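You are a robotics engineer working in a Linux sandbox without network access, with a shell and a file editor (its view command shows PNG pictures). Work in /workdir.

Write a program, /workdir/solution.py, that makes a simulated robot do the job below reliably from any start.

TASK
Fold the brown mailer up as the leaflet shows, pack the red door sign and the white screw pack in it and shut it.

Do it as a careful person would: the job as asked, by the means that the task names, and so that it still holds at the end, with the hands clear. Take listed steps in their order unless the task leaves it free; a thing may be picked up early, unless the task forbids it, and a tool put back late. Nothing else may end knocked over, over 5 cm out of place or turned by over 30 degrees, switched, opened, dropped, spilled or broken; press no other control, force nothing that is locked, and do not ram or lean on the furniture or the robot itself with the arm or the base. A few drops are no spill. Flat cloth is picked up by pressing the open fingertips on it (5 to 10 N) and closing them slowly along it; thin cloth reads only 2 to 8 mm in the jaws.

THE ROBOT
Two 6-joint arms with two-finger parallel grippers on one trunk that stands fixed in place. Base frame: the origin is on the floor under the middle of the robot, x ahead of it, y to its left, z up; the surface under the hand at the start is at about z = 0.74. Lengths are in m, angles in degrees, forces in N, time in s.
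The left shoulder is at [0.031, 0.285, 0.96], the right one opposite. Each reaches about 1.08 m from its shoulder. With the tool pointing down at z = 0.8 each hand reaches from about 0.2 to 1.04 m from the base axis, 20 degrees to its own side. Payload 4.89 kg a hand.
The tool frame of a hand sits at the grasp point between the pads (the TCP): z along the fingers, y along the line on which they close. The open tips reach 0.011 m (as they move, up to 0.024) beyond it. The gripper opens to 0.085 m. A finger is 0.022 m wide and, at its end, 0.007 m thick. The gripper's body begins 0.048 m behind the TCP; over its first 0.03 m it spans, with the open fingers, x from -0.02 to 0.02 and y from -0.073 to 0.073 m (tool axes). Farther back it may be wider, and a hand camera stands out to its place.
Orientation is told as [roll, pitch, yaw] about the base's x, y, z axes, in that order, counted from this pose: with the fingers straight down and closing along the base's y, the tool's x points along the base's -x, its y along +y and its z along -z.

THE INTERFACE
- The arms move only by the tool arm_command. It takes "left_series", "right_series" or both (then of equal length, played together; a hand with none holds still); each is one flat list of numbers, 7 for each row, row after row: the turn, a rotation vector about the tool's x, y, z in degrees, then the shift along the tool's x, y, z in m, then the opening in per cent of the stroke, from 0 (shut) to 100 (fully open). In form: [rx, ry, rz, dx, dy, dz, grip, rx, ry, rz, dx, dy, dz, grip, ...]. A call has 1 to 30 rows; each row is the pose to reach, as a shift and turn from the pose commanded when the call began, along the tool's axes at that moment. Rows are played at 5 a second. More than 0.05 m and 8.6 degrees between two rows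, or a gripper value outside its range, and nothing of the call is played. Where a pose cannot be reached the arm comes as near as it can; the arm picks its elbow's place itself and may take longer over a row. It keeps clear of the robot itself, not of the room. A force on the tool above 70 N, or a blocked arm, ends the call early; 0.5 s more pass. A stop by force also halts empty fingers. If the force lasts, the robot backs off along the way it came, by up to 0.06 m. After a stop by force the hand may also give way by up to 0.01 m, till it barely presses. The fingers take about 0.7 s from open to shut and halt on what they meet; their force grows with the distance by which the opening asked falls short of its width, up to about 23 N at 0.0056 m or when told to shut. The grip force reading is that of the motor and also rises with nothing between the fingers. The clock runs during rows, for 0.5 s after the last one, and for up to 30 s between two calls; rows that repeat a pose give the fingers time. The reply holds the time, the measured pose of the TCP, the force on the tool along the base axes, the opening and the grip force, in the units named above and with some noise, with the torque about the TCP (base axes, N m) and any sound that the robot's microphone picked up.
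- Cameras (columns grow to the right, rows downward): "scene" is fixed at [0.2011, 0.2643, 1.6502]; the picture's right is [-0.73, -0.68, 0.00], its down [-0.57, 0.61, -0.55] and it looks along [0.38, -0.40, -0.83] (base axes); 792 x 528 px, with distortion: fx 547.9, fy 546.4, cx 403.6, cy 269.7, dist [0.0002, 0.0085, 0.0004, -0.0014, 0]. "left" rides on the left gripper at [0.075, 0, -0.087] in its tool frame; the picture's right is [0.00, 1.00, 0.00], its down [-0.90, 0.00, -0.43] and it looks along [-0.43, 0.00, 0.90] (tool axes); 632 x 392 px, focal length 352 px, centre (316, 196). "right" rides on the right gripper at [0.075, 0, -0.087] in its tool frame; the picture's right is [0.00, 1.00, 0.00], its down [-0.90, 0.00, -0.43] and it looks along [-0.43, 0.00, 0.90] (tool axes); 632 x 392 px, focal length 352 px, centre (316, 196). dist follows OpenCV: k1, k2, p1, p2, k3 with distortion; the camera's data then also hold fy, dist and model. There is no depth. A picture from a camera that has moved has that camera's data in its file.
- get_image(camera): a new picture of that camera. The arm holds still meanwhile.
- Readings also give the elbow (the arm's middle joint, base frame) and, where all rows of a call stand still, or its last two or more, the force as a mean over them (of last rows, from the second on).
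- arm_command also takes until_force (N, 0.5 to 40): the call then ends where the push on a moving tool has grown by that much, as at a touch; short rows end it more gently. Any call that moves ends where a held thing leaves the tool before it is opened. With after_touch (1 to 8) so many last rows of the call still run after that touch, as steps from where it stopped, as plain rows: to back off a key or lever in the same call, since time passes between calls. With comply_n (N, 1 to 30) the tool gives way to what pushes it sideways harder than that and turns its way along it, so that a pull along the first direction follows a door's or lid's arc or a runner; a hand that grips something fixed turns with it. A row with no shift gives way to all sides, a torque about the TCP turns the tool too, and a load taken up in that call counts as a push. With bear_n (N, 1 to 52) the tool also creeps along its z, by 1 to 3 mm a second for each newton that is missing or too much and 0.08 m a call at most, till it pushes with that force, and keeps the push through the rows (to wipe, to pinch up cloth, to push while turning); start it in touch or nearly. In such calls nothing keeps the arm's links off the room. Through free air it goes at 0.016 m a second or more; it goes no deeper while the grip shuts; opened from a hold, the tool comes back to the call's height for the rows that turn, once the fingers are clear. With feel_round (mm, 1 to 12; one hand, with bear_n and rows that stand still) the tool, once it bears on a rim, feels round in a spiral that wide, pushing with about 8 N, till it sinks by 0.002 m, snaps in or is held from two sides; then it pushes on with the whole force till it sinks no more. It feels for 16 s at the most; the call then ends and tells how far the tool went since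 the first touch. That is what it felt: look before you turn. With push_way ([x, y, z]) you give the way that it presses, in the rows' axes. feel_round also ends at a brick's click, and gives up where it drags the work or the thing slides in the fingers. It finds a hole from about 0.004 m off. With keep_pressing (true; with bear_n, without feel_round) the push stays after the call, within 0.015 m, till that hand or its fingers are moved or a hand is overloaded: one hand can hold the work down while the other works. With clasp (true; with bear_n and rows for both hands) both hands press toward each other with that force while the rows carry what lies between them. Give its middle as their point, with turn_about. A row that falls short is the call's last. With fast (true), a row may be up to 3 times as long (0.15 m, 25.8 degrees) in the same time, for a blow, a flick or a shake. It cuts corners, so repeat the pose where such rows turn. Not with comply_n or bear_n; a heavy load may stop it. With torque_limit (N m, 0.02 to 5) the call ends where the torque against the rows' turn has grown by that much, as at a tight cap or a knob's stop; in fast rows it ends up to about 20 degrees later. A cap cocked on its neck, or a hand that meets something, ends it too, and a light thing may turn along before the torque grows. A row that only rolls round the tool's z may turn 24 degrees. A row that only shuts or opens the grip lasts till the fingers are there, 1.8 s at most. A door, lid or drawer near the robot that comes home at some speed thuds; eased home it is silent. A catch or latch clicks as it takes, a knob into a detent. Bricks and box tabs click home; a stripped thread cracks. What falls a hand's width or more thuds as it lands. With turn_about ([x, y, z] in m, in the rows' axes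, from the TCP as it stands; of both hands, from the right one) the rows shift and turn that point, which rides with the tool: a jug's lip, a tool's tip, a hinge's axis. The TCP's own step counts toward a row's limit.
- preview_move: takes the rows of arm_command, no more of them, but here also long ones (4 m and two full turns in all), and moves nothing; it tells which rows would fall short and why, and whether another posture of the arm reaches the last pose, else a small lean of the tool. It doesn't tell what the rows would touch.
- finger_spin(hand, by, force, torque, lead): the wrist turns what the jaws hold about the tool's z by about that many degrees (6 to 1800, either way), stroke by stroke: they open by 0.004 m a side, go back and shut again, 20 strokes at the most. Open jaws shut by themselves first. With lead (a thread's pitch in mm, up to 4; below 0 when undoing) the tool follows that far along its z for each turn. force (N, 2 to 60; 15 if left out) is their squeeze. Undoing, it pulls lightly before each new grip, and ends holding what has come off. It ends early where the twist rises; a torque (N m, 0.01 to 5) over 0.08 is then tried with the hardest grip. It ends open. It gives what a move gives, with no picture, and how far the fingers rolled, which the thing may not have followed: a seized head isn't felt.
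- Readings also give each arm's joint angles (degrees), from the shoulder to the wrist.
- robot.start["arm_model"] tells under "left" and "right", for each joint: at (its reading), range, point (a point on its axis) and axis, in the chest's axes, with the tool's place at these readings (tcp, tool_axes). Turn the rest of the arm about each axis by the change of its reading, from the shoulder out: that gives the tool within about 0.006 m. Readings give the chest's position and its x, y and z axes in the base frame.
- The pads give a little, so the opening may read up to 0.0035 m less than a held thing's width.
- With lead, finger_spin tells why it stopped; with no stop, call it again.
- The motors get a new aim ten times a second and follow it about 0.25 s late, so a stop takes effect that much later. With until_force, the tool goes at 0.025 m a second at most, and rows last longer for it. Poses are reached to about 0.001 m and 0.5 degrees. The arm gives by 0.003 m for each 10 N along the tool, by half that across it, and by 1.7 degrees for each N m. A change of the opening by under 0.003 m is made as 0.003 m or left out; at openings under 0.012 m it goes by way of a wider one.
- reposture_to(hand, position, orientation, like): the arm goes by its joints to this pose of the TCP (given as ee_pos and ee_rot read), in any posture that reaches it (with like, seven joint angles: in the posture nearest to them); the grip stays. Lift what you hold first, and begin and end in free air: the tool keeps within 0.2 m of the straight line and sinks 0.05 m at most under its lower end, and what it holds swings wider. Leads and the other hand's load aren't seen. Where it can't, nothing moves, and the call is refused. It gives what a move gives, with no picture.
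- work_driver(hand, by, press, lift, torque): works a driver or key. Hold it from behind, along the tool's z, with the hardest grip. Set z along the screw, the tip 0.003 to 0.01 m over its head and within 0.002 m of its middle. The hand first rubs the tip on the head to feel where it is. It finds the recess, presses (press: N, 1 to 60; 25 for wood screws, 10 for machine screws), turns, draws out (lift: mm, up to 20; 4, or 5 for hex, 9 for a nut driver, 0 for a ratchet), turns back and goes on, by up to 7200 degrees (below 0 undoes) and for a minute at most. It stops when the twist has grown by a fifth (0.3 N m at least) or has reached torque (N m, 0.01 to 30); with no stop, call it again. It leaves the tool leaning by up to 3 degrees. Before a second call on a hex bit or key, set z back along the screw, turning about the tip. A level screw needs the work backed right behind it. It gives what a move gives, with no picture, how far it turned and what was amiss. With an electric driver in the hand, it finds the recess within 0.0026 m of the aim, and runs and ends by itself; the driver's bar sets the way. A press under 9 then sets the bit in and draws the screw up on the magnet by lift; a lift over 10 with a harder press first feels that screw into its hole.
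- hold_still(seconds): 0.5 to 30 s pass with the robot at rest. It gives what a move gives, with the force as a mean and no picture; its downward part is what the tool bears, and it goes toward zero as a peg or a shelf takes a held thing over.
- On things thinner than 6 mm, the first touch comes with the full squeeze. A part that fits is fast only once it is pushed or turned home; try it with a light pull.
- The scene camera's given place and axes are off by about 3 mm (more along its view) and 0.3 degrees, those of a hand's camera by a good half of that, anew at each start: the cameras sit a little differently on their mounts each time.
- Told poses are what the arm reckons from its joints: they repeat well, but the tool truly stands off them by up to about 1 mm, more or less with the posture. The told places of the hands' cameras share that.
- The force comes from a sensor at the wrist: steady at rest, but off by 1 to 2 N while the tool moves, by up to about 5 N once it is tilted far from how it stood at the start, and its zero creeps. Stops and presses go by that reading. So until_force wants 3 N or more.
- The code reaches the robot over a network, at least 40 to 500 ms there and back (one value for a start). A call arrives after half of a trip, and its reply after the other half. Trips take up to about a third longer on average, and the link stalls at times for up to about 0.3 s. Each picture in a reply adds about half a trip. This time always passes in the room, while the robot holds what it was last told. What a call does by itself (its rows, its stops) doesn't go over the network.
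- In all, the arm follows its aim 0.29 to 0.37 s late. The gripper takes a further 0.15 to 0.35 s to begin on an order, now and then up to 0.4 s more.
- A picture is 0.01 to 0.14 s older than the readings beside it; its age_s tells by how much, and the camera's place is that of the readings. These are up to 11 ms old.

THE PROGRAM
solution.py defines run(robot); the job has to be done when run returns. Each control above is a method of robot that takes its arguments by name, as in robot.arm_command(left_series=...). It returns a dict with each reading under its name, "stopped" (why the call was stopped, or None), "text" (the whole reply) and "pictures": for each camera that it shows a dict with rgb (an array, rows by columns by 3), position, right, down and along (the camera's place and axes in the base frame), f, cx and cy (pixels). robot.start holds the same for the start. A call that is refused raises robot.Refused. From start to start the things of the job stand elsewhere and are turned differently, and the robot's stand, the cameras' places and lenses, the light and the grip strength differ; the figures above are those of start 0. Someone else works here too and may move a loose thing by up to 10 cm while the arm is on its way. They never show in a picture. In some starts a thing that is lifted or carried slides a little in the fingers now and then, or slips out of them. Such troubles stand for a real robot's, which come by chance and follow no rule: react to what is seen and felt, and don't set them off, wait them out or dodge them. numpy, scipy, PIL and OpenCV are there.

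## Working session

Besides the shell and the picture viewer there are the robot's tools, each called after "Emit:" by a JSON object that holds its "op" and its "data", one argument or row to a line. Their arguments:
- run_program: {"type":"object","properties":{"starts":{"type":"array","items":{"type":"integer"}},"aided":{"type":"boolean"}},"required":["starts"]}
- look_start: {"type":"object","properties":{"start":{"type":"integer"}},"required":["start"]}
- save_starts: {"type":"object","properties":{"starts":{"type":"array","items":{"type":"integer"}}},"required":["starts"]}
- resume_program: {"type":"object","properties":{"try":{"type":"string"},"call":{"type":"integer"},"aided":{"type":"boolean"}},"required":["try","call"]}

Start 0 reads:
clock: 0.0
left_ee_pos: [0.629, 0.162, 1.0815]
left_ee_rot: [0.0, 0.0, 0.1]
left_force: [0.0, 0.0, 0.0]
left_torque: [0.0, 0.0, 0.0]
left_width: 0.0853
left_gripper_force: 0.2
left_joint angles: [12.0, 16.5, 0.0, 79.9, 96.4, 90.0, 12.1]
left_elbow: [0.177, 0.388, 1.3678]
right_ee_pos: [0.5944, -0.2676, 1.0363]
right_ee_rot: [0.0, 0.0, 0.0]
right_force: [0.0, 0.0, 0.0]
right_torque: [0.0, 0.0, 0.0]
right_width: 0.0853
right_gripper_force: 0.1
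right_joint angles: [2.0, 8.3, 0.0, 96.9, 105.1, 90.0, 2.0]
right_elbow: [0.1211, -0.411, 1.3809]
chest position: [0.0, -0.0002, 0.9601]
chest axes: [[1.0, 0.0, 0.0], [0.0, 1.0, 0.0], [0.0, 0.0, 1.0]]
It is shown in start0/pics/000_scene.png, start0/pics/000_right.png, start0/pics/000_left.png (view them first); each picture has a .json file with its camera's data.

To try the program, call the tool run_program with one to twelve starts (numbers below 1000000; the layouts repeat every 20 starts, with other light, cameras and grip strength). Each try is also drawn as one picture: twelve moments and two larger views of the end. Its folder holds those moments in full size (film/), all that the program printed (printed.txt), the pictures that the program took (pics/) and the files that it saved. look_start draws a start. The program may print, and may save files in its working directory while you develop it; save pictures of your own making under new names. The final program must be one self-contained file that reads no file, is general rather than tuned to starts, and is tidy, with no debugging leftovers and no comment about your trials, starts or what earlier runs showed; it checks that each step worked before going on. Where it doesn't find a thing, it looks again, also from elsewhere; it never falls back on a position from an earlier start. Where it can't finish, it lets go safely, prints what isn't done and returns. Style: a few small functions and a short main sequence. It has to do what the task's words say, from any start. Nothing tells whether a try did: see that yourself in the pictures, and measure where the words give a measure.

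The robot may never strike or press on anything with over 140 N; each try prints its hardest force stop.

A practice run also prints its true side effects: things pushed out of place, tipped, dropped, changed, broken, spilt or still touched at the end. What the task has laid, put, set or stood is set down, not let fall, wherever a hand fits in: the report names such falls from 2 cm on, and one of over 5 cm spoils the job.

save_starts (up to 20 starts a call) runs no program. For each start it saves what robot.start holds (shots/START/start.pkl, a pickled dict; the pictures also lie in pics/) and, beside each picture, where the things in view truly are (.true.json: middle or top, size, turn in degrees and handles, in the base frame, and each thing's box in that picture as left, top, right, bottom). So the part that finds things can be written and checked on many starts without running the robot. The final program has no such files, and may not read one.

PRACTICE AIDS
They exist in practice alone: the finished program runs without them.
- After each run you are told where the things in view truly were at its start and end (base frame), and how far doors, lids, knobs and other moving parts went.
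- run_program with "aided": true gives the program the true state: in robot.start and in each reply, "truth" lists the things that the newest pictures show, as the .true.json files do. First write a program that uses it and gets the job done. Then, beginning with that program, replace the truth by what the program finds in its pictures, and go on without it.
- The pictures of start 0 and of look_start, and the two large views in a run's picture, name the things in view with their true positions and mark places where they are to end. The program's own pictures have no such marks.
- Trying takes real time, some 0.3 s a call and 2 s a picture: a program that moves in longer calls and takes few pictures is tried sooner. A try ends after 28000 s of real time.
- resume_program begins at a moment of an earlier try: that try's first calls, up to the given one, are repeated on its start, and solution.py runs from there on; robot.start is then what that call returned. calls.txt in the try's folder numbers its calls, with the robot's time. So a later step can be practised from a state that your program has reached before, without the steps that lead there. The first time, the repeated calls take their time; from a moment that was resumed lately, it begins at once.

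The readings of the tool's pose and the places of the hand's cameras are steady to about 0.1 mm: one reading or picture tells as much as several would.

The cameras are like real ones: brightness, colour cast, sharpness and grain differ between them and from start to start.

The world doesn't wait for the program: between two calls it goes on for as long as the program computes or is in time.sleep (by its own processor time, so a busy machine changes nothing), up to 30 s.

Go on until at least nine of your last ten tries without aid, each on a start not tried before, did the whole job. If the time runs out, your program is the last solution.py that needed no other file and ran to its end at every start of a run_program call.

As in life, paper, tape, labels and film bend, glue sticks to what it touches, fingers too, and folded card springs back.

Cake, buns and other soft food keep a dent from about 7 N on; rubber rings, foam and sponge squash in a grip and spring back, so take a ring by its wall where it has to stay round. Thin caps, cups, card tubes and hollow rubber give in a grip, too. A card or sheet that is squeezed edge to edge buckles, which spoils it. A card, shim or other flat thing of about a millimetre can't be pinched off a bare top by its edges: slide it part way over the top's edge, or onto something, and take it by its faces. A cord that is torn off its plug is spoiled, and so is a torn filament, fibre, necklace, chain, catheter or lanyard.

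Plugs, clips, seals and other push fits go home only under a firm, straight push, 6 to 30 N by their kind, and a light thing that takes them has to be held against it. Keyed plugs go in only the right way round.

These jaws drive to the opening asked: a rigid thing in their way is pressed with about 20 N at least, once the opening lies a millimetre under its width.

```bash
cd /workdir; ls -laR . | head -50; cat start0/pics/*.json; nproc; free -g; python3 -c "import cv2,scipy,numpy;print(cv2.__version__,scipy.__version__,numpy.__version__)"
```

```text
.:
total 16
drwxr-xr-x  4 agent agent 4096 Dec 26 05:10 .
drwxr-xr-x 22 root  root  4096 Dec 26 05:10 ..
drwxr-xr-x  2 agent agent 4096 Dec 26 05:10 pics
drwxr-xr-x  3 agent agent 4096 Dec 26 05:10 start0

./pics:
total 8
drwxr-xr-x 2 agent agent 4096 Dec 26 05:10 .
drwxr-xr-x 4 agent agent 4096 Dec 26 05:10 ..

./start0:
total 12
drwxr-xr-x 3 agent agent 4096 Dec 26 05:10 .
drwxr-xr-x 4 agent agent 4096 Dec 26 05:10 ..
drwxr-xr-x 2 agent agent 4096 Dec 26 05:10 pics

./start0/pics:
total 1236
drwxr-xr-x 2 agent agent   4096 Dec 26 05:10 .
drwxr-xr-x 3 agent agent   4096 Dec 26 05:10 ..
-rw-r--r-- 1 agent agent    195 Jan  1  1970 000_left.json
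-rw-r--r-- 1 agent agent 343613 Jan  1  1970 000_left.png
-rw-r--r-- 1 agent agent    196 Jan  1  1970 000_right.json
-rw-r--r-- 1 agent agent 348694 Jan  1  1970 000_right.png
-rw-r--r-- 1 agent agent    276 Jan  1  1970 000_scene.json
-rw-r--r-- 1 agent agent 544807 Jan  1  1970 000_scene.png
{"position": [0.5543, 0.1611, 1.1689], "right": [-0.0011, 1.0, 0.0005], "down": [0.9024, 0.0008, 0.4309], "along": [0.4309, 0.0009, -0.9024], "f": 352.4, "cx": 316.0, "cy": 196.0, "age_s": 0.034}{"position": [0.5205, -0.2681, 1.1232], "right": [-0.0002, 1.0, 0.0003], "down": [0.9029, 0.0001, 0.4299], "along": [0.4299, 0.0003, -0.9029], "f": 352.4, "cx": 316.0, "cy": 196.0, "age_s": 0.053}{"position": [0.2011, 0.2643, 1.6502], "right": [-0.7312, -0.6821, 0.0], "down": [-0.5681, 0.609, -0.5535], "along": [0.3775, -0.4047, -0.8329], "f": 547.9, "cx": 403.6, "cy": 269.7, "fy": 546.4, "dist": [0.0002, 0.0085, 0.0004, -0.0014, 0], "model": "radial", "age_s": 0.069}2
               total        used        free      shared  buff/cache   available
Mem:               3           0           3           0           0           3
Swap:              0           0           0
4.12.0 1.16.1 2.3.5
```

View /workdir/start0/pics/000_scene.png

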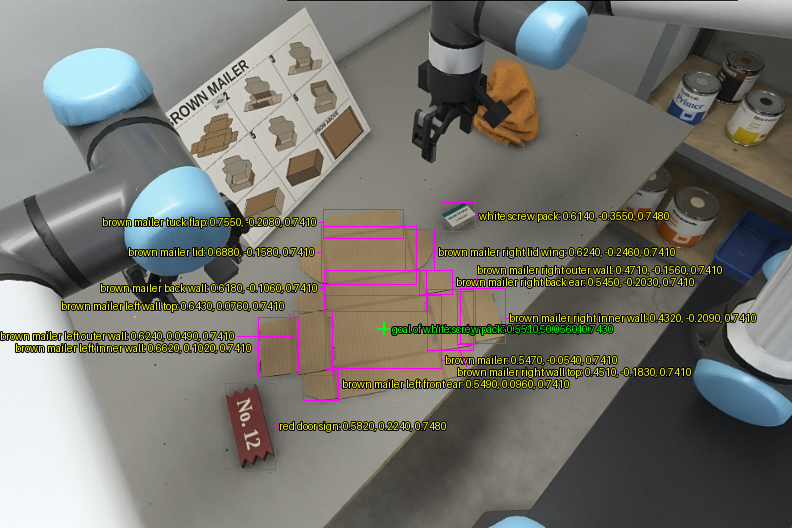

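View /workdir/start0/pics/000_right.png

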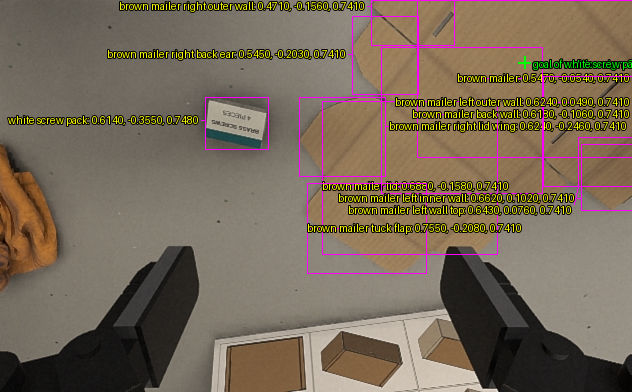

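View /workdir/start0/pics/000_left.png

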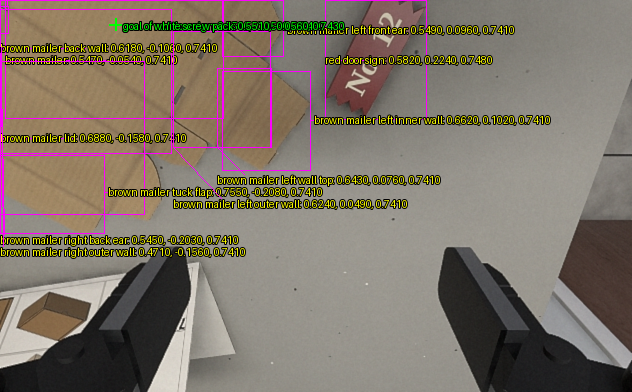

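Emit:
{"op": "save_starts", "data": {
  "starts": [0,1,2,3,4,5,6,7,8,9,10,11,12,13,14,15,16,17,18,19]
}}

```text
shots/0: start.pkl, pics/000_scene.true.json, pics/000_right.true.json, pics/000_left.true.json
shots/1: start.pkl, pics/000_scene.true.json, pics/000_right.true.json, pics/000_left.true.json
shots/2: start.pkl, pics/000_scene.true.json, pics/000_right.true.json, pics/000_left.true.json
shots/3: start.pkl, pics/000_scene.true.json, pics/000_right.true.json, pics/000_left.true.json
shots/4: start.pkl, pics/000_scene.true.json, pics/000_right.true.json, pics/000_left.true.json
shots/5: start.pkl, pics/000_scene.true.json, pics/000_right.true.json, pics/000_left.true.json
shots/6: start.pkl, pics/000_scene.true.json, pics/000_right.true.json, pics/000_left.true.json
shots/7: start.pkl, pics/000_scene.true.json, pics/000_right.true.json, pics/000_left.true.json
shots/8: start.pkl, pics/000_scene.true.json, pics/000_right.true.json, pics/000_left.true.json
shots/9: start.pkl, pics/000_scene.true.json, pics/000_right.true.json, pics/000_left.true.json
shots/10: start.pkl, pics/000_scene.true.json, pics/000_right.true.json, pics/000_left.true.json
shots/11: start.pkl, pics/000_scene.true.json, pics/000_right.true.json, pics/000_left.true.json
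shots/12: start.pkl, pics/000_scene.true.json, pics/000_right.true.json, pics/000_left.true.json
shots/13: start.pkl, pics/000_scene.true.json, pics/000_right.true.json, pics/000_left.true.json
shots/14: start.pkl, pics/000_scene.true.json, pics/000_right.true.json, pics/000_left.true.json
shots/15: start.pkl, pics/000_scene.true.json, pics/000_right.true.json, pics/000_left.true.json
shots/16: start.pkl, pics/000_scene.true.json, pics/000_right.true.json, pics/000_left.true.json
shots/17: start.pkl, pics/000_scene.true.json, pics/000_right.true.json, pics/000_left.true.json
shots/18: start.pkl, pics/000_scene.true.json, pics/000_right.true.json, pics/000_left.true.json
shots/19: start.pkl, pics/000_scene.true.json, pics/000_right.true.json, pics/000_left.true.json
```

```bash
cd /workdir; ls shots/0 shots/0/pics; python3 -c "
import json
d=json.load(open('shots/0/pics/000_scene.true.json'))
print(type(d))
for t in (d if isinstance(d,list) else d.items()): print(t)
"
python3 -c "
import pickle
d=pickle.load(open('/workdir/shots/0/start.pkl','rb'))
for k,v in d.items():
    if k=='pictures':
        for c,p in v.items(): print(c,{a:(b if a!='rgb' else b.shape) for a,b in p.items()})
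    else: print(k,v)
"
python3 -c "
import cv2,numpy as np
for j in range(5):
    ims=[cv2.imread(f'/workdir/shots/{i}/pics/000_scene.png') for i in range(4*j,4*j+4)]
    cv2.imwrite(f'/workdir/pics/m{j}.png',np.vstack([np.hstack(ims[:2]),np.hstack(ims[2:])]))
"
```

```text
shots/0:
pics
start.pkl

shots/0/pics:
000_left.json
000_left.png
000_left.true.json
000_right.json
000_right.png
000_right.true.json
000_scene.json
000_scene.png
000_scene.true.json
<class 'dict'>
('time_s', 0.0)
('things', [{'name': 'brown mailer', 'centre': [0.547, -0.054, 0.741], 'size': [0.196, 0.118, 0.003], 'yaw': -127.0, 'tilt': 0, 'foot_top_z': [0.74, 0.743], 'box': [325, 295, 441, 368]}, {'name': 'red door sign', 'centre': [0.582, 0.224, 0.748], 'size': [0.13, 0.052, 0.016], 'yaw': 154.0, 'tilt': 0, 'foot_top_z': [0.74, 0.756], 'box': [225, 383, 275, 469]}, {'name': 'brown mailer inside', 'top': [0.551, -0.056, 0.743], 'size': [0.152, 0.091], 'yaw': -127.0}, {'name': 'white screw pack', 'centre': [0.614, -0.355, 0.748], 'size': [0.06, 0.04, 0.017], 'yaw': -103.0, 'tilt': 0, 'foot_top_z': [0.74, 0.757], 'box': [441, 202, 475, 231]}, {'name': 'brown mailer right lid wing', 'centre': [0.624, -0.246, 0.741], 'handles': [[0.622, -0.27, 0.741]], 'moves': 'turns', 'axis': [-0.8, 0.6, 0.0], 'pivot': [0.635, -0.227, 0.741], 'now': 0.0, 'shut_open': [90.0, 0.0], 'box': [405, 229, 434, 270]}, {'name': 'brown mailer right back ear', 'centre': [0.545, -0.203, 0.741], 'handles': [[0.53, -0.217, 0.741]], 'moves': 'turns', 'axis': [-0.8, 0.6, 0.0], 'pivot': [0.562, -0.183, 0.741], 'now': 0.0, 'shut_open': [90.0, 0.0], 'box': [419, 270, 452, 294]}, {'name': 'brown mailer lid', 'centre': [0.688, -0.158, 0.741], 'moves': 'turns', 'axis': [-0.6, -0.8, 0.0], 'pivot': [0.642, -0.124, 0.741], 'now': -0.0, 'shut_open':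 [90.0, 0.0], 'box': [321, 226, 416, 284]}, {'name': 'brown mailer back wall', 'centre': [0.618, -0.106, 0.741], 'moves': 'turns', 'axis': [-0.6, -0.8, 0.0], 'pivot': [0.595, -0.089, 0.741], 'now': -0.0, 'shut_open': [90.0, 0.0], 'box': [324, 270, 426, 311]}, {'name': 'brown mailer right outer wall', 'centre': [0.471, -0.156, 0.741], 'moves': 'turns', 'axis': [-0.8, 0.6, 0.0], 'pivot': [0.489, -0.133, 0.741], 'now': -0.0, 'shut_open': [90.0, 0.0], 'box': [427, 289, 473, 350]}, {'name': 'brown mailer right wall top', 'centre': [0.451, -0.183, 0.741], 'moves': 'turns', 'axis': [-0.8, 0.6, 0.0], 'pivot': [0.454, -0.18, 0.741], 'now': 0.0, 'shut_open': [90.0, 0.0], 'box': [457, 291, 475, 344]}, {'name': 'brown mailer tuck flap', 'centre': [0.755, -0.208, 0.741], 'handles': [[0.77, -0.219, 0.741]], 'moves': 'turns', 'axis': [-0.6, -0.8, 0.0], 'pivot': [0.734, -0.192, 0.741], 'now': -0.0, 'shut_open': [90.0, 0.0], 'box': [323, 209, 403, 238]}, {'name': 'brown mailer right inner wall', 'centre': [0.432, -0.209, 0.741], 'handles': [[0.42, -0.226, 0.741]], 'moves': 'turns', 'axis': [-0.8, 0.6, 0.0], 'pivot': [0.449, -0.185, 0.741], 'now': 0.0, 'shut_open': [90.0, 0.0], 'box': [460, 288, 505, 343]}, {'name': 'brown mailer left inner wall', 'centre': [0.662, 0.102, 0.741], 'handles': [[0.675, 0.119, 0.741]], 'moves': 'turns', 'axis': [0.8, -0.6, 0.0], 'pivot': [0.645, 0.078, 0.741], 'now': 0.0, 'shut_open': [90.0, 0.0], 'box': [258, 317, 295, 377]}, {'name': 'brown mailer left wall top', 'centre': [0.643, 0.076, 0.741], 'moves': 'turns', 'axis': [0.8, -0.6, 0.0], 'pivot': [0.641, 0.073, 0.741], 'now': 0.0, 'shut_open': [90.0, 0.0], 'box': [291, 317, 298, 373]}, {'name': 'brown mailer left front ear', 'centre': [0.549, 0.096, 0.741], 'handles': [[0.565, 0.11, 0.741]], 'moves': 'turns',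 'axis': [0.8, -0.6, 0.0], 'pivot': [0.532, 0.076, 0.741], 'now': -0.0, 'shut_open': [90.0, 0.0], 'box': [303, 369, 338, 400]}, {'name': 'brown mailer left outer wall', 'centre': [0.624, 0.049, 0.741], 'moves': 'turns', 'axis': [0.8, -0.6, 0.0], 'pivot': [0.606, 0.025, 0.741], 'now': -0.0, 'shut_open': [90.0, 0.0], 'box': [293, 311, 332, 375]}])
stopped None
text clock: 0.0
left_ee_pos: [0.629, 0.162, 1.0815]
left_ee_rot: [0.0, 0.0, 0.1]
left_force: [0.0, 0.0, 0.0]
left_torque: [0.0, 0.0, 0.0]
left_width: 0.0853
left_gripper_force: 0.2
left_joint angles: [12.0, 16.5, 0.0, 79.9, 96.4, 90.0, 12.1]
left_elbow: [0.177, 0.388, 1.3678]
right_ee_pos: [0.5944, -0.2676, 1.0363]
right_ee_rot: [0.0, 0.0, 0.0]
right_force: [0.0, 0.0, 0.0]
right_torque: [0.0, 0.0, 0.0]
right_width: 0.0853
right_gripper_force: 0.1
right_joint angles: [2.0, 8.3, 0.0, 96.9, 105.1, 90.0, 2.0]
right_elbow: [0.1211, -0.411, 1.3809]
chest position: [0.0, -0.0002, 0.9601]
chest axes: [[1.0, 0.0, 0.0], [0.0, 1.0, 0.0], [0.0, 0.0, 1.0]]
clock 0.0
left_ee_pos [0.629, 0.162, 1.0815]
left_ee_rot [0.0, 0.0, 0.1]
left_force [0.0, 0.0, 0.0]
left_torque [0.0, 0.0, 0.0]
left_width 0.0853
left_gripper_force 0.2
left_joint angles [12.0, 16.5, 0.0, 79.9, 96.4, 90.0, 12.1]
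left_elbow [0.177, 0.388, 1.3678]
right_ee_pos [0.5944, -0.2676, 1.0363]
right_ee_rot [0.0, 0.0, 0.0]
right_force [0.0, 0.0, 0.0]
right_torque [0.0, 0.0, 0.0]
right_width 0.0853
right_gripper_force 0.1
right_joint angles [2.0, 8.3, 0.0, 96.9, 105.1, 90.0, 2.0]
right_elbow [0.1211, -0.411, 1.3809]
chest position [0.0, -0.0002, 0.9601]
chest axes [[1.0, 0.0, 0.0], [0.0, 1.0, 0.0], [0.0, 0.0, 1.0]]
scene {'position': array([0.2011, 0.2643, 1.6502]), 'right': array([-0.7312, -0.6821,  0.    ]), 'down': array([-0.5681,  0.609 , -0.5535]), 'along': array([ 0.3775, -0.4047, -0.8329]), 'f': 547.9, 'cx': 403.6, 'cy': 269.7, 'fy': 546.4, 'dist': array([ 0.0002,  0.0085,  0.0004, -0.0014,  0.    ]), 'model': 'radial', 'age_s': 0.069, 'rgb': (528, 792, 3)}
right {'position': array([ 0.5205, -0.2681,  1.1232]), 'right': array([-2.e-04,  1.e+00,  3.e-04]), 'down': array([9.029e-01, 1.000e-04, 4.299e-01]), 'along': array([ 4.299e-01,  3.000e-04, -9.029e-01]), 'f': 352.4, 'cx': 316.0, 'cy': 196.0, 'age_s': 0.053, 'rgb': (392, 632, 3)}
left {'position': array([0.5543, 0.1611, 1.1689]), 'right': array([-1.1e-03,  1.0e+00,  5.0e-04]), 'down': array([9.024e-01, 8.000e-04, 4.309e-01]), 'along': array([ 4.309e-01,  9.000e-04, -9.024e-01]), 'f': 352.4, 'cx': 316.0, 'cy': 196.0, 'age_s': 0.034, 'rgb': (392, 632, 3)}
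arm_model {'left': {'at': [12.02, 16.49, 0.0, 79.9, 96.39, 90.03, 12.09], 'range': [[-170.0, 170.0], [-95.0, 112.0], [0.0, 0.0], [2.0, 164.0], [-66.0, 273.0], [-170.0, 170.0], [-175.0, 175.0]], 'point': [[0.06, 0.42, 0.0], [0.0313, 0.285, 0.0], [0.0313, 0.285, 0.0], [0.1766, 0.388, 0.4075], [0.5576, 0.3069, 0.3639], [0.5312, 0.1827, 0.3639], [0.629, 0.1619, 0.2639]], 'axis': [[0.0, 0.0, -1.0], [0.2082, 0.9781, 0.0], [0.0, 0.0, 0.0], [0.2082, 0.9781, 0.0], [-0.2082, -0.9781, 0.0], [0.9781, -0.2082, 0.0], [-0.0001, -0.0005, 1.0]], 'slides': [False, False, False, False, False, False, False], 'tcp': [0.629, 0.162, 0.1218], 'tool_axes': [[-1.0, -0.0013, -0.0001], [-0.0013, 1.0, 0.0005], [0.0001, 0.0005, -1.0]]}, 'right': {'at': [1.96, 8.26, 0.0, 96.85, 105.07, 90.0, 1.95], 'range': [[-170.0, 170.0], [-95.0, 112.0], [0.0, 0.0], [2.0, 164.0], [-66.0, 273.0], [-170.0, 170.0], [-175.0, 175.0]], 'point': [[0.06, -0.42, 0.0], [0.0553, -0.2821, 0.0], [0.0553, -0.2821, 0.0], [0.1208, -0.4109, 0.4206], [0.499, -0.3979, 0.3184], [0.4947, -0.271, 0.3184], [0.5945, -0.2676, 0.2183]], 'axis': [[0.0, 0.0, 1.0], [-0.0343, 0.9994, 0.0], [0.0, 0.0, 0.0], [-0.0343, 0.9994, 0.0], [0.0343, -0.9994, 0.0], [-0.9994, -0.0343, 0.0007], [-0.0007, 0.0, -1.0]], 'slides': [False, False, False, False, False, False, False], 'tcp': [0.5944, -0.2676, 0.0763], 'tool_axes': [[-1.0, -0.0002, 0.0007], [-0.0002, 1.0, 0.0], [-0.0007, 0.0, -1.0]]}}
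```

View /workdir/pics/m0.png

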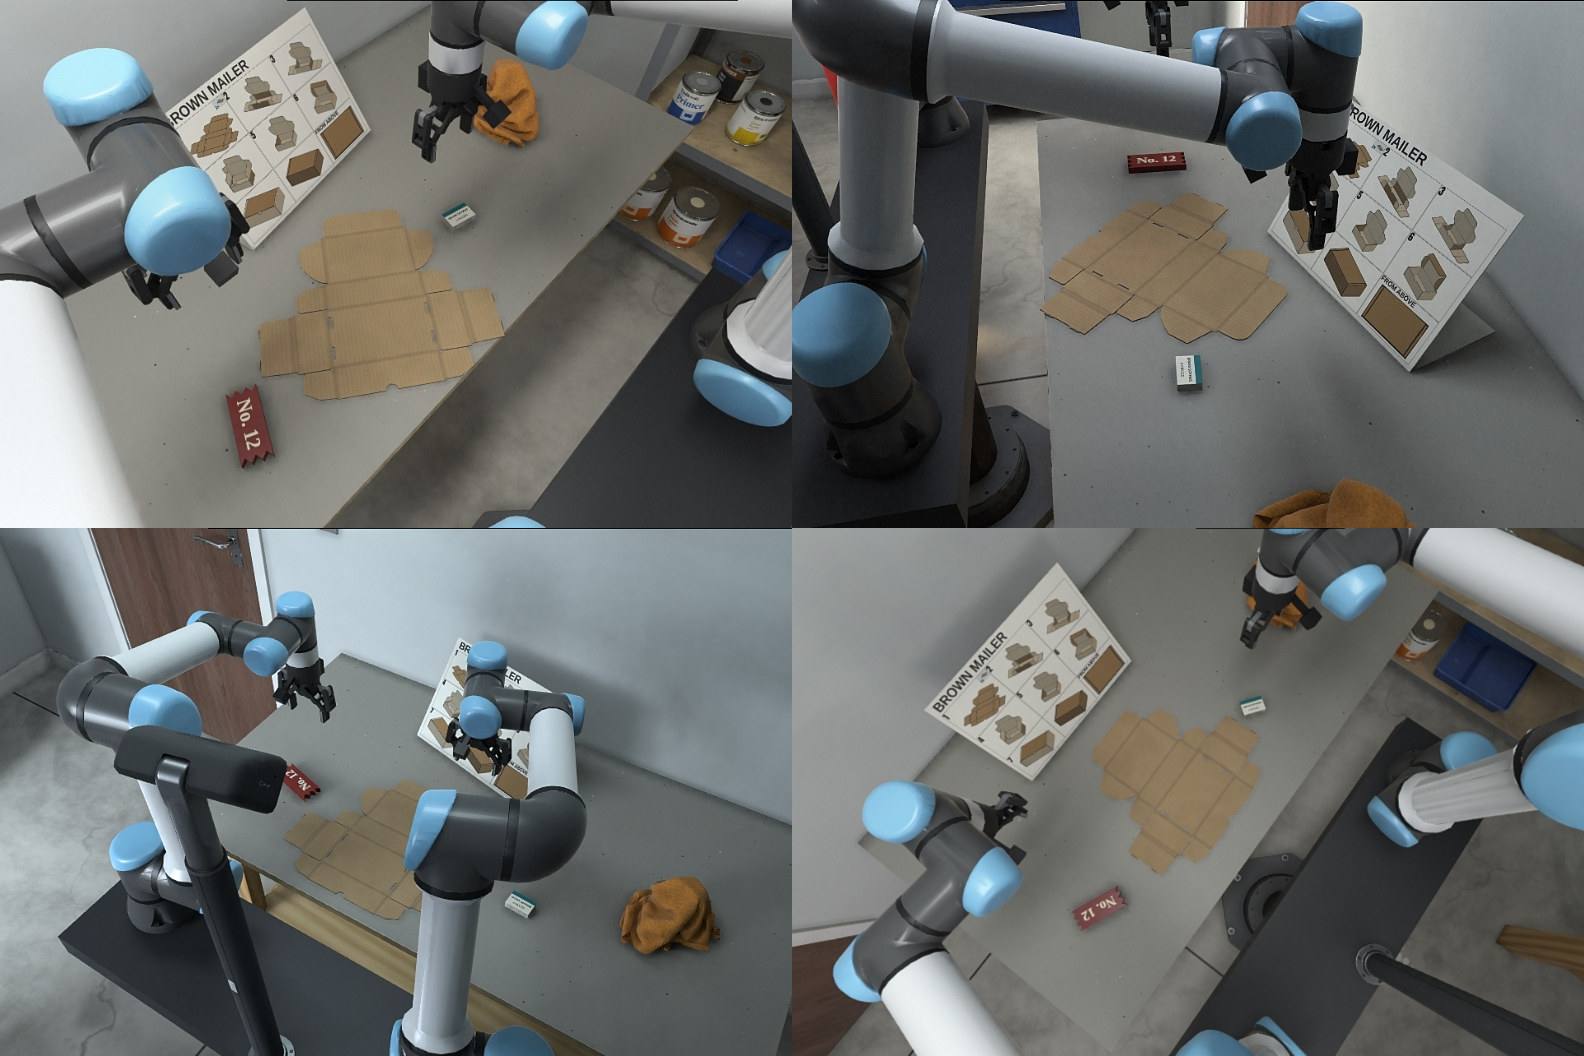

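```bash
cd /workdir; python3 -c "
import json,numpy as np
for i in range(20):
    T={}
    for c in ['scene','left','right']:
        for t in json.load(open(f'shots/{i}/pics/000_{c}.true.json'))['things']: T[t['name']]=t
    print(i,*[(n.split()[-1],T[n].get('centre',T[n].get('top')),T[n]['size'],T[n]['yaw']) for n in T if 'size' in T[n]])
allT={}
for i in range(20):
    T={}
    for c in ['scene','left','right']:
        for t in json.load(open(f'shots/{i}/pics/000_{c}.true.json'))['things']: T[t['name']]=t
    if 'brown mailer' not in T: continue
    m=T['brown mailer'];a=np.radians(m['yaw']);R=np.array([[np.cos(a),-np.sin(a),0],[np.sin(a),np.cos(a),0],[0,0,1]]);c=np.array(m['centre'])
    for n,t in T.items():
        if 'pivot' in t:
            allT.setdefault(n,[]).append(np.r_[(np.array(t['centre'])-c)@R,(np.array(t['pivot'])-c)@R,np.array(t['axis'])@R,(np.array(t.get('handles',[c])[0])-c)@R])
np.set_printoptions(precision=4,suppress=True,linewidth=200)
for n,v in allT.items(): print(n,len(v),'\n  ',np.mean(v,0),'\n  ',np.std(v,0))
"
```

```text
0 ('mailer', [0.547, -0.054, 0.741], [0.196, 0.118, 0.003], -127.0) ('sign', [0.582, 0.224, 0.748], [0.13, 0.052, 0.016], 154.0) ('inside', [0.551, -0.056, 0.743], [0.152, 0.091], -127.0) ('pack', [0.614, -0.355, 0.748], [0.06, 0.04, 0.017], -103.0)
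1 ('mailer', [0.466, -0.037, 0.741], [0.196, 0.118, 0.003], -136.0) ('sign', [0.542, 0.272, 0.748], [0.13, 0.052, 0.016], -4.0) ('inside', [0.469, -0.04, 0.743], [0.152, 0.091], -136.0) ('pack', [0.502, -0.352, 0.748], [0.06, 0.04, 0.017], -97.0) ('leaflet', [0.879, -0.185, 0.873], [0.42, 0.193, 0.265], -72.0)
2 ('mailer', [0.431, 0.129, 0.741], [0.196, 0.118, 0.003], -91.0) ('sign', [0.552, 0.435, 0.748], [0.13, 0.052, 0.016], 73.0) ('inside', [0.435, 0.129, 0.743], [0.152, 0.091], -91.0) ('pack', [0.508, -0.239, 0.748], [0.06, 0.04, 0.017], -94.0)
3 ('mailer', [0.486, -0.084, 0.741], [0.196, 0.118, 0.003], -88.0) ('sign', [0.502, 0.289, 0.748], [0.13, 0.052, 0.016], 66.0) ('inside', [0.49, -0.084, 0.743], [0.152, 0.091], -88.0) ('pack', [0.503, -0.363, 0.748], [0.06, 0.04, 0.017], -127.0)
4 ('mailer', [0.56, 0.063, 0.741], [0.196, 0.118, 0.003], -64.0) ('sign', [0.586, 0.369, 0.748], [0.13, 0.052, 0.016], 134.0) ('inside', [0.563, 0.065, 0.743], [0.152, 0.091], -64.0) ('pack', [0.591, -0.281, 0.748], [0.06, 0.04, 0.017], -63.0)
5 ('mailer', [0.555, -0.154, 0.741], [0.196, 0.118, 0.003], -67.0) ('sign', [0.582, 0.217, 0.748], [0.13, 0.052, 0.016], -175.0) ('inside', [0.559, -0.153, 0.743], [0.152, 0.091], -67.0) ('pack', [0.609, -0.422, 0.748], [0.06, 0.04, 0.017], -75.0)
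6 ('mailer', [0.456, -0.108, 0.741], [0.196, 0.118, 0.003], -104.0) ('sign', [0.478, 0.334, 0.748], [0.13, 0.052, 0.016], -125.0) ('inside', [0.46, -0.109, 0.743], [0.152, 0.091], -104.0) ('pack', [0.494, -0.406, 0.748], [0.06, 0.04, 0.017], -86.0)
7 ('mailer', [0.392, -0.008, 0.741], [0.196, 0.118, 0.003], -128.0) ('sign', [0.466, 0.317, 0.748], [0.13, 0.052, 0.016], -78.0) ('inside', [0.395, -0.011, 0.743], [0.152, 0.091], -128.0) ('pack', [0.433, -0.301, 0.748], [0.06, 0.04, 0.017], -126.0) ('leaflet', [0.836, 0.051, 0.873], [0.42, 0.193, 0.265], -98.0)
8 ('mailer', [0.446, -0.136, 0.741], [0.196, 0.118, 0.003], -68.0) ('sign', [0.429, 0.245, 0.748], [0.13, 0.052, 0.016], 18.0) ('inside', [0.449, -0.134, 0.743], [0.152, 0.091], -68.0) ('pack', [0.438, -0.395, 0.748], [0.06, 0.04, 0.017], -105.0)
9 ('mailer', [0.492, -0.097, 0.741], [0.196, 0.118, 0.003], -66.0) ('sign', [0.506, 0.252, 0.748], [0.13, 0.052, 0.016], -46.0) ('inside', [0.496, -0.096, 0.743], [0.152, 0.091], -66.0) ('pack', [0.542, -0.384, 0.748], [0.06, 0.04, 0.017], -107.0)
10 ('mailer', [0.466, -0.031, 0.741], [0.196, 0.118, 0.003], -62.0) ('sign', [0.6, 0.328, 0.748], [0.13, 0.052, 0.016], 112.0) ('inside', [0.47, -0.029, 0.743], [0.152, 0.091], -62.0) ('pack', [0.581, -0.335, 0.748], [0.06, 0.04, 0.017], -86.0)
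11 ('mailer', [0.541, -0.008, 0.741], [0.196, 0.118, 0.003], -139.0) ('sign', [0.551, 0.286, 0.748], [0.13, 0.052, 0.016], 137.0) ('inside', [0.544, -0.011, 0.743], [0.152, 0.091], -139.0) ('pack', [0.565, -0.359, 0.748], [0.06, 0.04, 0.017], -81.0)
12 ('mailer', [0.46, -0.028, 0.741], [0.196, 0.118, 0.003], -112.0) ('sign', [0.495, 0.401, 0.748], [0.13, 0.052, 0.016], 50.0) ('inside', [0.464, -0.03, 0.743], [0.152, 0.091], -112.0) ('pack', [0.53, -0.288, 0.748], [0.06, 0.04, 0.017], -61.0)
13 ('mailer', [0.388, -0.05, 0.741], [0.196, 0.118, 0.003], -49.0) ('sign', [0.448, 0.252, 0.748], [0.13, 0.052, 0.016], 172.0) ('inside', [0.391, -0.048, 0.743], [0.152, 0.091], -49.0) ('pack', [0.492, -0.394, 0.748], [0.06, 0.04, 0.017], -89.0)
14 ('mailer', [0.446, 0.034, 0.741], [0.196, 0.118, 0.003], -32.0) ('sign', [0.483, 0.395, 0.748], [0.13, 0.052, 0.016], 6.0) ('inside', [0.448, 0.037, 0.743], [0.152, 0.091], -32.0) ('pack', [0.547, -0.236, 0.748], [0.06, 0.04, 0.017], -70.0) ('leaflet', [0.899, -0.017, 0.873], [0.42, 0.193, 0.265], -78.0)
15 ('mailer', [0.382, -0.105, 0.741], [0.196, 0.118, 0.003], -100.0) ('sign', [0.451, 0.269, 0.748], [0.13, 0.052, 0.016], 24.0) ('inside', [0.386, -0.105, 0.743], [0.152, 0.091], -100.0) ('pack', [0.451, -0.409, 0.748], [0.06, 0.04, 0.017], -67.0)
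16 ('mailer', [0.481, -0.008, 0.741], [0.196, 0.118, 0.003], -102.0) ('sign', [0.483, 0.35, 0.748], [0.13, 0.052, 0.016], -62.0) ('inside', [0.485, -0.009, 0.743], [0.152, 0.091], -102.0) ('pack', [0.547, -0.22, 0.748], [0.06, 0.04, 0.017], -97.0)
17 ('mailer', [0.494, 0.092, 0.741], [0.196, 0.118, 0.003], -115.0) ('sign', [0.533, 0.383, 0.748], [0.13, 0.052, 0.016], 13.0) ('inside', [0.497, 0.09, 0.743], [0.152, 0.091], -115.0) ('pack', [0.5, -0.236, 0.748], [0.06, 0.04, 0.017], -74.0)
18 ('mailer', [0.502, -0.056, 0.741], [0.196, 0.118, 0.003], -79.0) ('sign', [0.586, 0.224, 0.748], [0.13, 0.052, 0.016], 40.0) ('inside', [0.505, -0.055, 0.743], [0.152, 0.091], -79.0) ('pack', [0.566, -0.457, 0.748], [0.06, 0.04, 0.017], -104.0)
19 ('mailer', [0.49, -0.183, 0.741], [0.196, 0.118, 0.003], -73.0) ('sign', [0.493, 0.182, 0.748], [0.13, 0.052, 0.016], -110.0) ('inside', [0.494, -0.182, 0.743], [0.152, 0.091], -73.0) ('pack', [0.522, -0.468, 0.748], [0.06, 0.04, 0.017], -121.0)
brown mailer right lid wing 13 
   [ 0.1091  0.1763  0.      0.0874  0.1737  0.     -0.0018 -1.0006  0.      0.1293  0.1887  0.    ] 
   [0.001  0.0007 0.     0.0012 0.0006 0.     0.0046 0.0023 0.     0.001  0.0006 0.    ]
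brown mailer right back ear 14 
   [ 0.1213  0.0871  0.      0.0951  0.0891  0.     -0.0017 -1.      0.      0.1422  0.0829  0.    ] 
   [0.0006 0.0007 0.     0.0007 0.0005 0.     0.0053 0.0022 0.     0.0008 0.001  0.    ]
brown mailer lid 16 
   [ 0.0003  0.1754  0.     -0.      0.118   0.      1.0004 -0.0013  0.      0.      0.      0.    ] 
   [0.0011 0.0004 0.     0.0006 0.0002 0.     0.0031 0.0057 0.     0.     0.     0.    ]
brown mailer back wall 16 
   [ 0.0002  0.0887  0.      0.0002  0.059   0.      1.0005 -0.0018  0.      0.      0.      0.    ] 
   [0.0006 0.0003 0.     0.0004 0.0005 0.     0.0031 0.0052 0.     0.     0.     0.    ]
brown mailer right outer wall 17 
   [ 0.128  -0.0001  0.      0.0983 -0.0001  0.     -0.0007 -1.0004  0.      0.      0.      0.    ] 
   [0.0004 0.0008 0.     0.0004 0.0007 0.     0.0053 0.0028 0.     0.     0.     0.    ]
brown mailer right wall top 17 
   [ 0.1609 -0.0002  0.      0.1574 -0.0001  0.     -0.0007 -1.0004  0.      0.      0.      0.    ] 
   [0.0003 0.0008 0.     0.0004 0.0011 0.     0.0053 0.0028 0.     0.     0.     0.    ]
brown mailer tuck flap 14 
   [ 0.0004  0.2586  0.      0.0003  0.2324  0.      1.0002 -0.0022  0.      0.0003  0.2768  0.    ] 
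   [0.0014 0.0004 0.     0.0013 0.0004 0.     0.0029 0.0054 0.     0.0016 0.0003 0.    ]
brown mailer right inner wall 17 
   [ 0.1933 -0.0002  0.      0.1641 -0.0001  0.     -0.0007 -1.0004  0.      0.2146 -0.      0.    ] 
   [0.0004 0.0011 0.     0.0003 0.0008 0.     0.0053 0.0028 0.     0.0004 0.0012 0.    ]
brown mailer left inner wall 18 
   [-0.1932  0.0002  0.     -0.1641  0.0002  0.      0.001   1.0003  0.     -0.2144  0.0003  0.    ] 
   [0.0004 0.001  0.     0.0003 0.0009 0.     0.0052 0.0029 0.     0.0005 0.001  0.    ]
brown mailer left wall top 18 
   [-0.1608  0.0002  0.     -0.1573  0.0003  0.      0.001   1.0003  0.      0.      0.      0.    ] 
   [0.0004 0.0009 0.     0.0004 0.0009 0.     0.0052 0.0029 0.     0.     0.     0.    ]
brown mailer left front ear 8 
   [-0.1212 -0.0871  0.     -0.0951 -0.0891  0.      0.001   1.0006  0.     -0.142  -0.083   0.    ] 
   [0.0006 0.0008 0.     0.0005 0.0005 0.     0.0036 0.0021 0.     0.0006 0.0008 0.    ]
brown mailer left outer wall 18 
   [-0.128   0.0002  0.     -0.0983  0.0001  0.      0.0011  1.0005  0.      0.      0.      0.    ] 
   [0.0004 0.0007 0.     0.0004 0.0004 0.     0.0053 0.0028 0.     0.     0.     0.    ]
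brown mailer left back ear 16 
   [-0.1209  0.0875  0.     -0.0948  0.0896  0.      0.0018  0.9999  0.     -0.1417  0.0836  0.    ] 
   [0.0006 0.0006 0.     0.0005 0.0006 0.     0.0055 0.0028 0.     0.0004 0.0007 0.    ]
brown mailer front wall 3 
   [-0.0005 -0.0883  0.     -0.0003 -0.059   0.     -0.9997  0.0036  0.      0.      0.      0.    ] 
   [0.0003 0.0002 0.     0.0004 0.0003 0.     0.0018 0.0037 0.     0.     0.     0.    ]
brown mailer left lid wing 18 
   [-0.1082  0.1769  0.     -0.0865  0.1739  0.      0.0018  1.0003  0.     -0.1285  0.1892  0.    ] 
   [0.0008 0.0006 0.     0.001  0.0006 0.     0.0052 0.0029 0.     0.001  0.0006 0.    ]
brown mailer right front ear 8 
   [ 0.1213 -0.0876  0.      0.0948 -0.0893  0.     -0.0007 -1.0009  0.      0.1417 -0.0836  0.    ] 
   [0.0005 0.0006 0.     0.0006 0.0005 0.     0.0053 0.0028 0.     0.0005 0.0007 0.    ]
```

View /workdir/pics/m1.png

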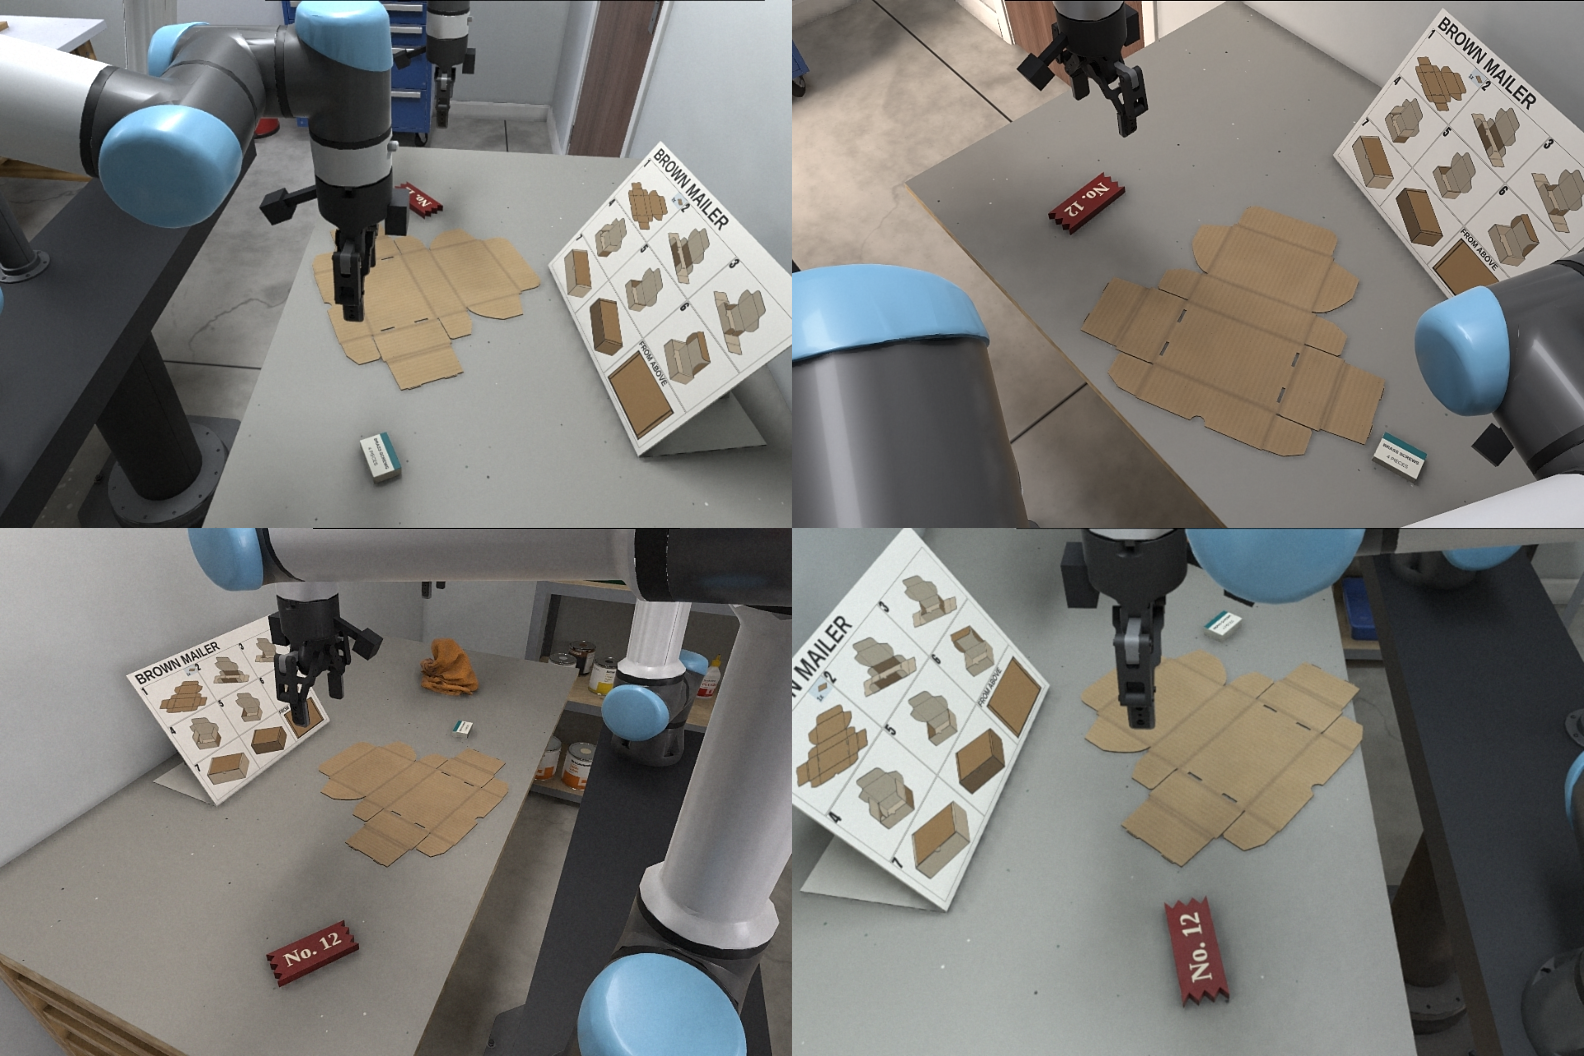

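View /workdir/pics/m2.png

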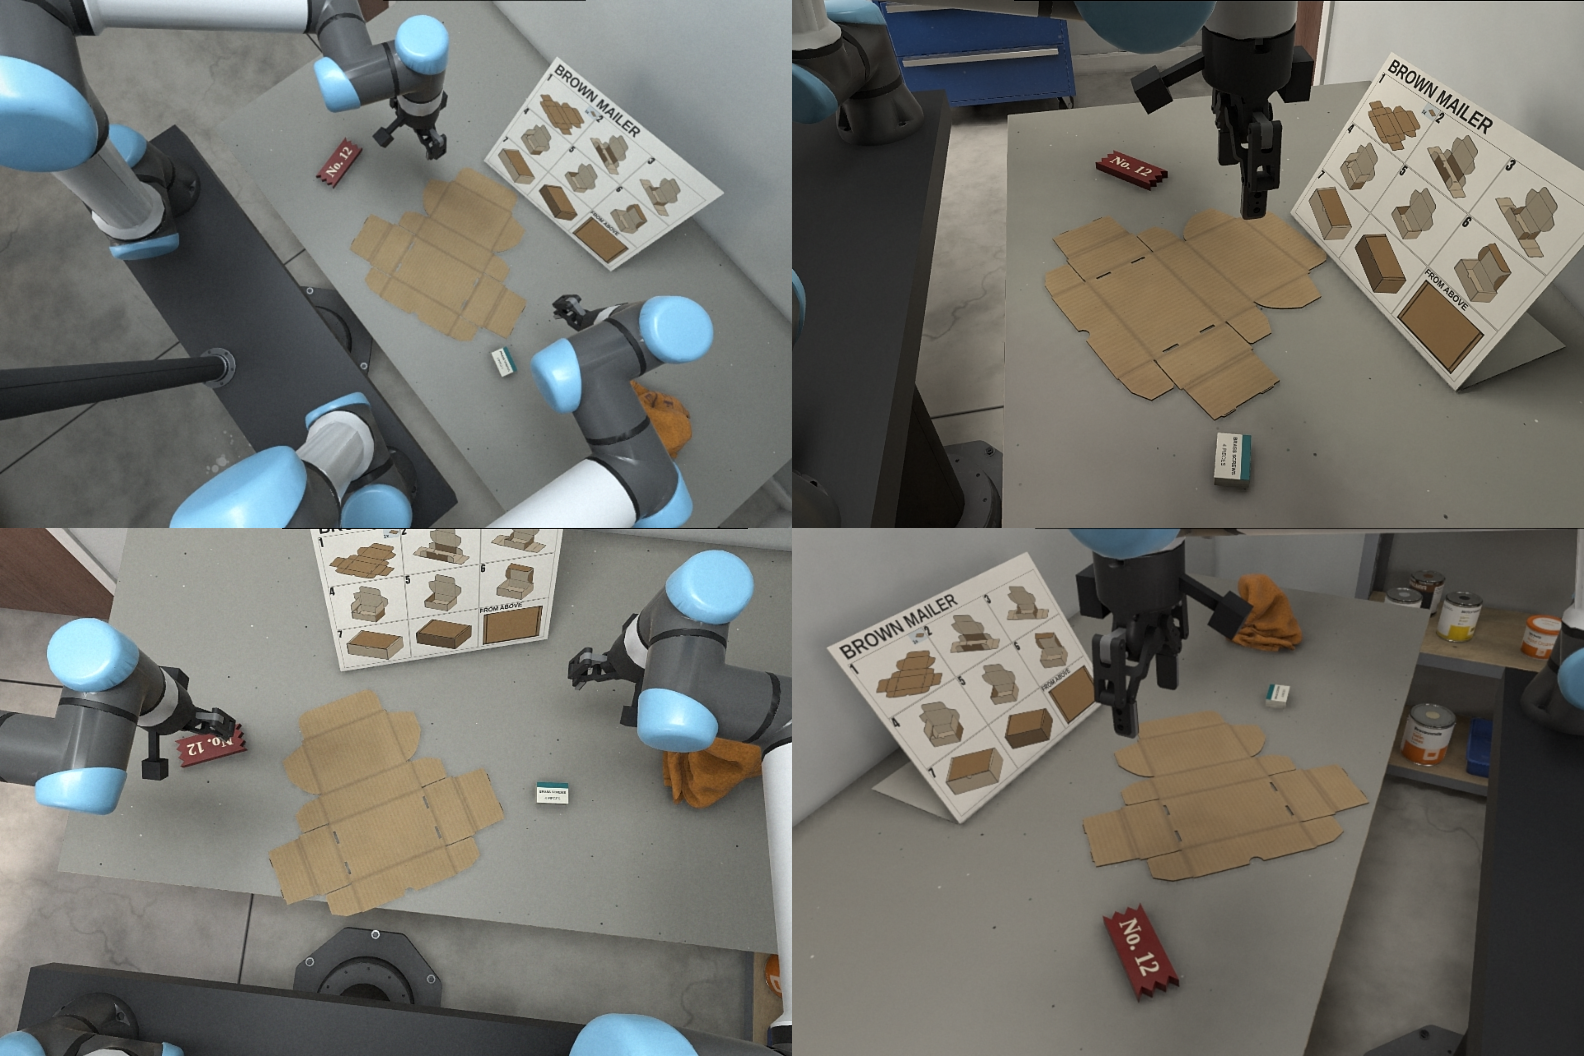

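```bash
mkdir -p /workdir/dev; cd /workdir; cat > dev/lib0.py <<'EOF'
import numpy as np, cv2, json
from scipy.spatial.transform import Rotation as Rot, Slerp
R0=np.diag([-1.,1,-1])
def rpy(r,p,y): return Rot.from_euler('xyz',[r,p,y],degrees=True).as_matrix()@R0
class Bot:
    def __init__(s,robot):
        s.r=robot; s.last=robot.start; s.cmd={}; s.g={}
        for h in ('left','right'):
            s.cmd[h]=s.pose(h); s.g[h]=min(100,s.last[h+'_width']/0.085*100)
    def pose(s,h): return np.array(s.last[h+'_ee_pos']),rpy(*s.last[h+'_ee_rot'])
    def go(s,step=0.04,ang=8,**kw):
        T={h:kw.pop(h) for h in ('left','right') if h in kw}
        n=1
        for h,(p,R,g) in T.items():
            p0,Q=s.cmd[h]
            n=max(n,int(np.ceil(np.linalg.norm(p-p0)/step)),int(np.ceil(np.degrees(Rot.from_matrix(Q.T@R).magnitude())/ang)))
        ser={}
        for h,(p,R,g) in T.items():
            p0,Q=s.cmd[h]; rv=Rot.from_matrix(Q.T@R).as_rotvec(degrees=True); d=Q.T@(p-p0)
            ser[h+'_series']=[float(v) for i in range(1,n+1) for v in (*(rv*i/n),*(d*i/n),g)]
        s.last=s.r.arm_command(**ser,**kw)
        for h,(p,R,g) in T.items():
            s.cmd[h]=s.pose(h) if s.last['stopped'] else (np.array(p),R)
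        return s.last
EOF
cat dev/lib0.py > solution.py; cat >> solution.py <<'EOF'
def run(robot):
    b=Bot(robot)
    print([t for t in robot.start['truth']][:2] if isinstance(robot.start['truth'],list) else robot.start['truth'].keys())
    A=np.array
    r=b.go(left=(A([0.5,0.45,1.08]),rpy(0,0,0),100),right=(A([0.66,-0.10,1.0]),rpy(0,-30,0),100))
    print(r['text']); print(r.keys(), r['pictures'].keys())
    r=robot.get_image(camera='right'); print(r['text']); print(r.keys())
    r=b.go(right=(A([0.75,-0.10,0.95]),rpy(0,-30,0),100))
    r=robot.get_image(camera='right')
    r=b.go(right=(A([0.6,-0.08,1.05]),rpy(0,25,0),100))
    r=robot.get_image(camera='right')
    r=b.go(right=(A([0.53,-0.05,0.86]),rpy(0,25,-37),100))
    r=robot.get_image(camera='right')
    r=robot.get_image(camera='scene')
    print(json.dumps(r.get('truth'),default=str))
EOF
```

```text
(no output)
```

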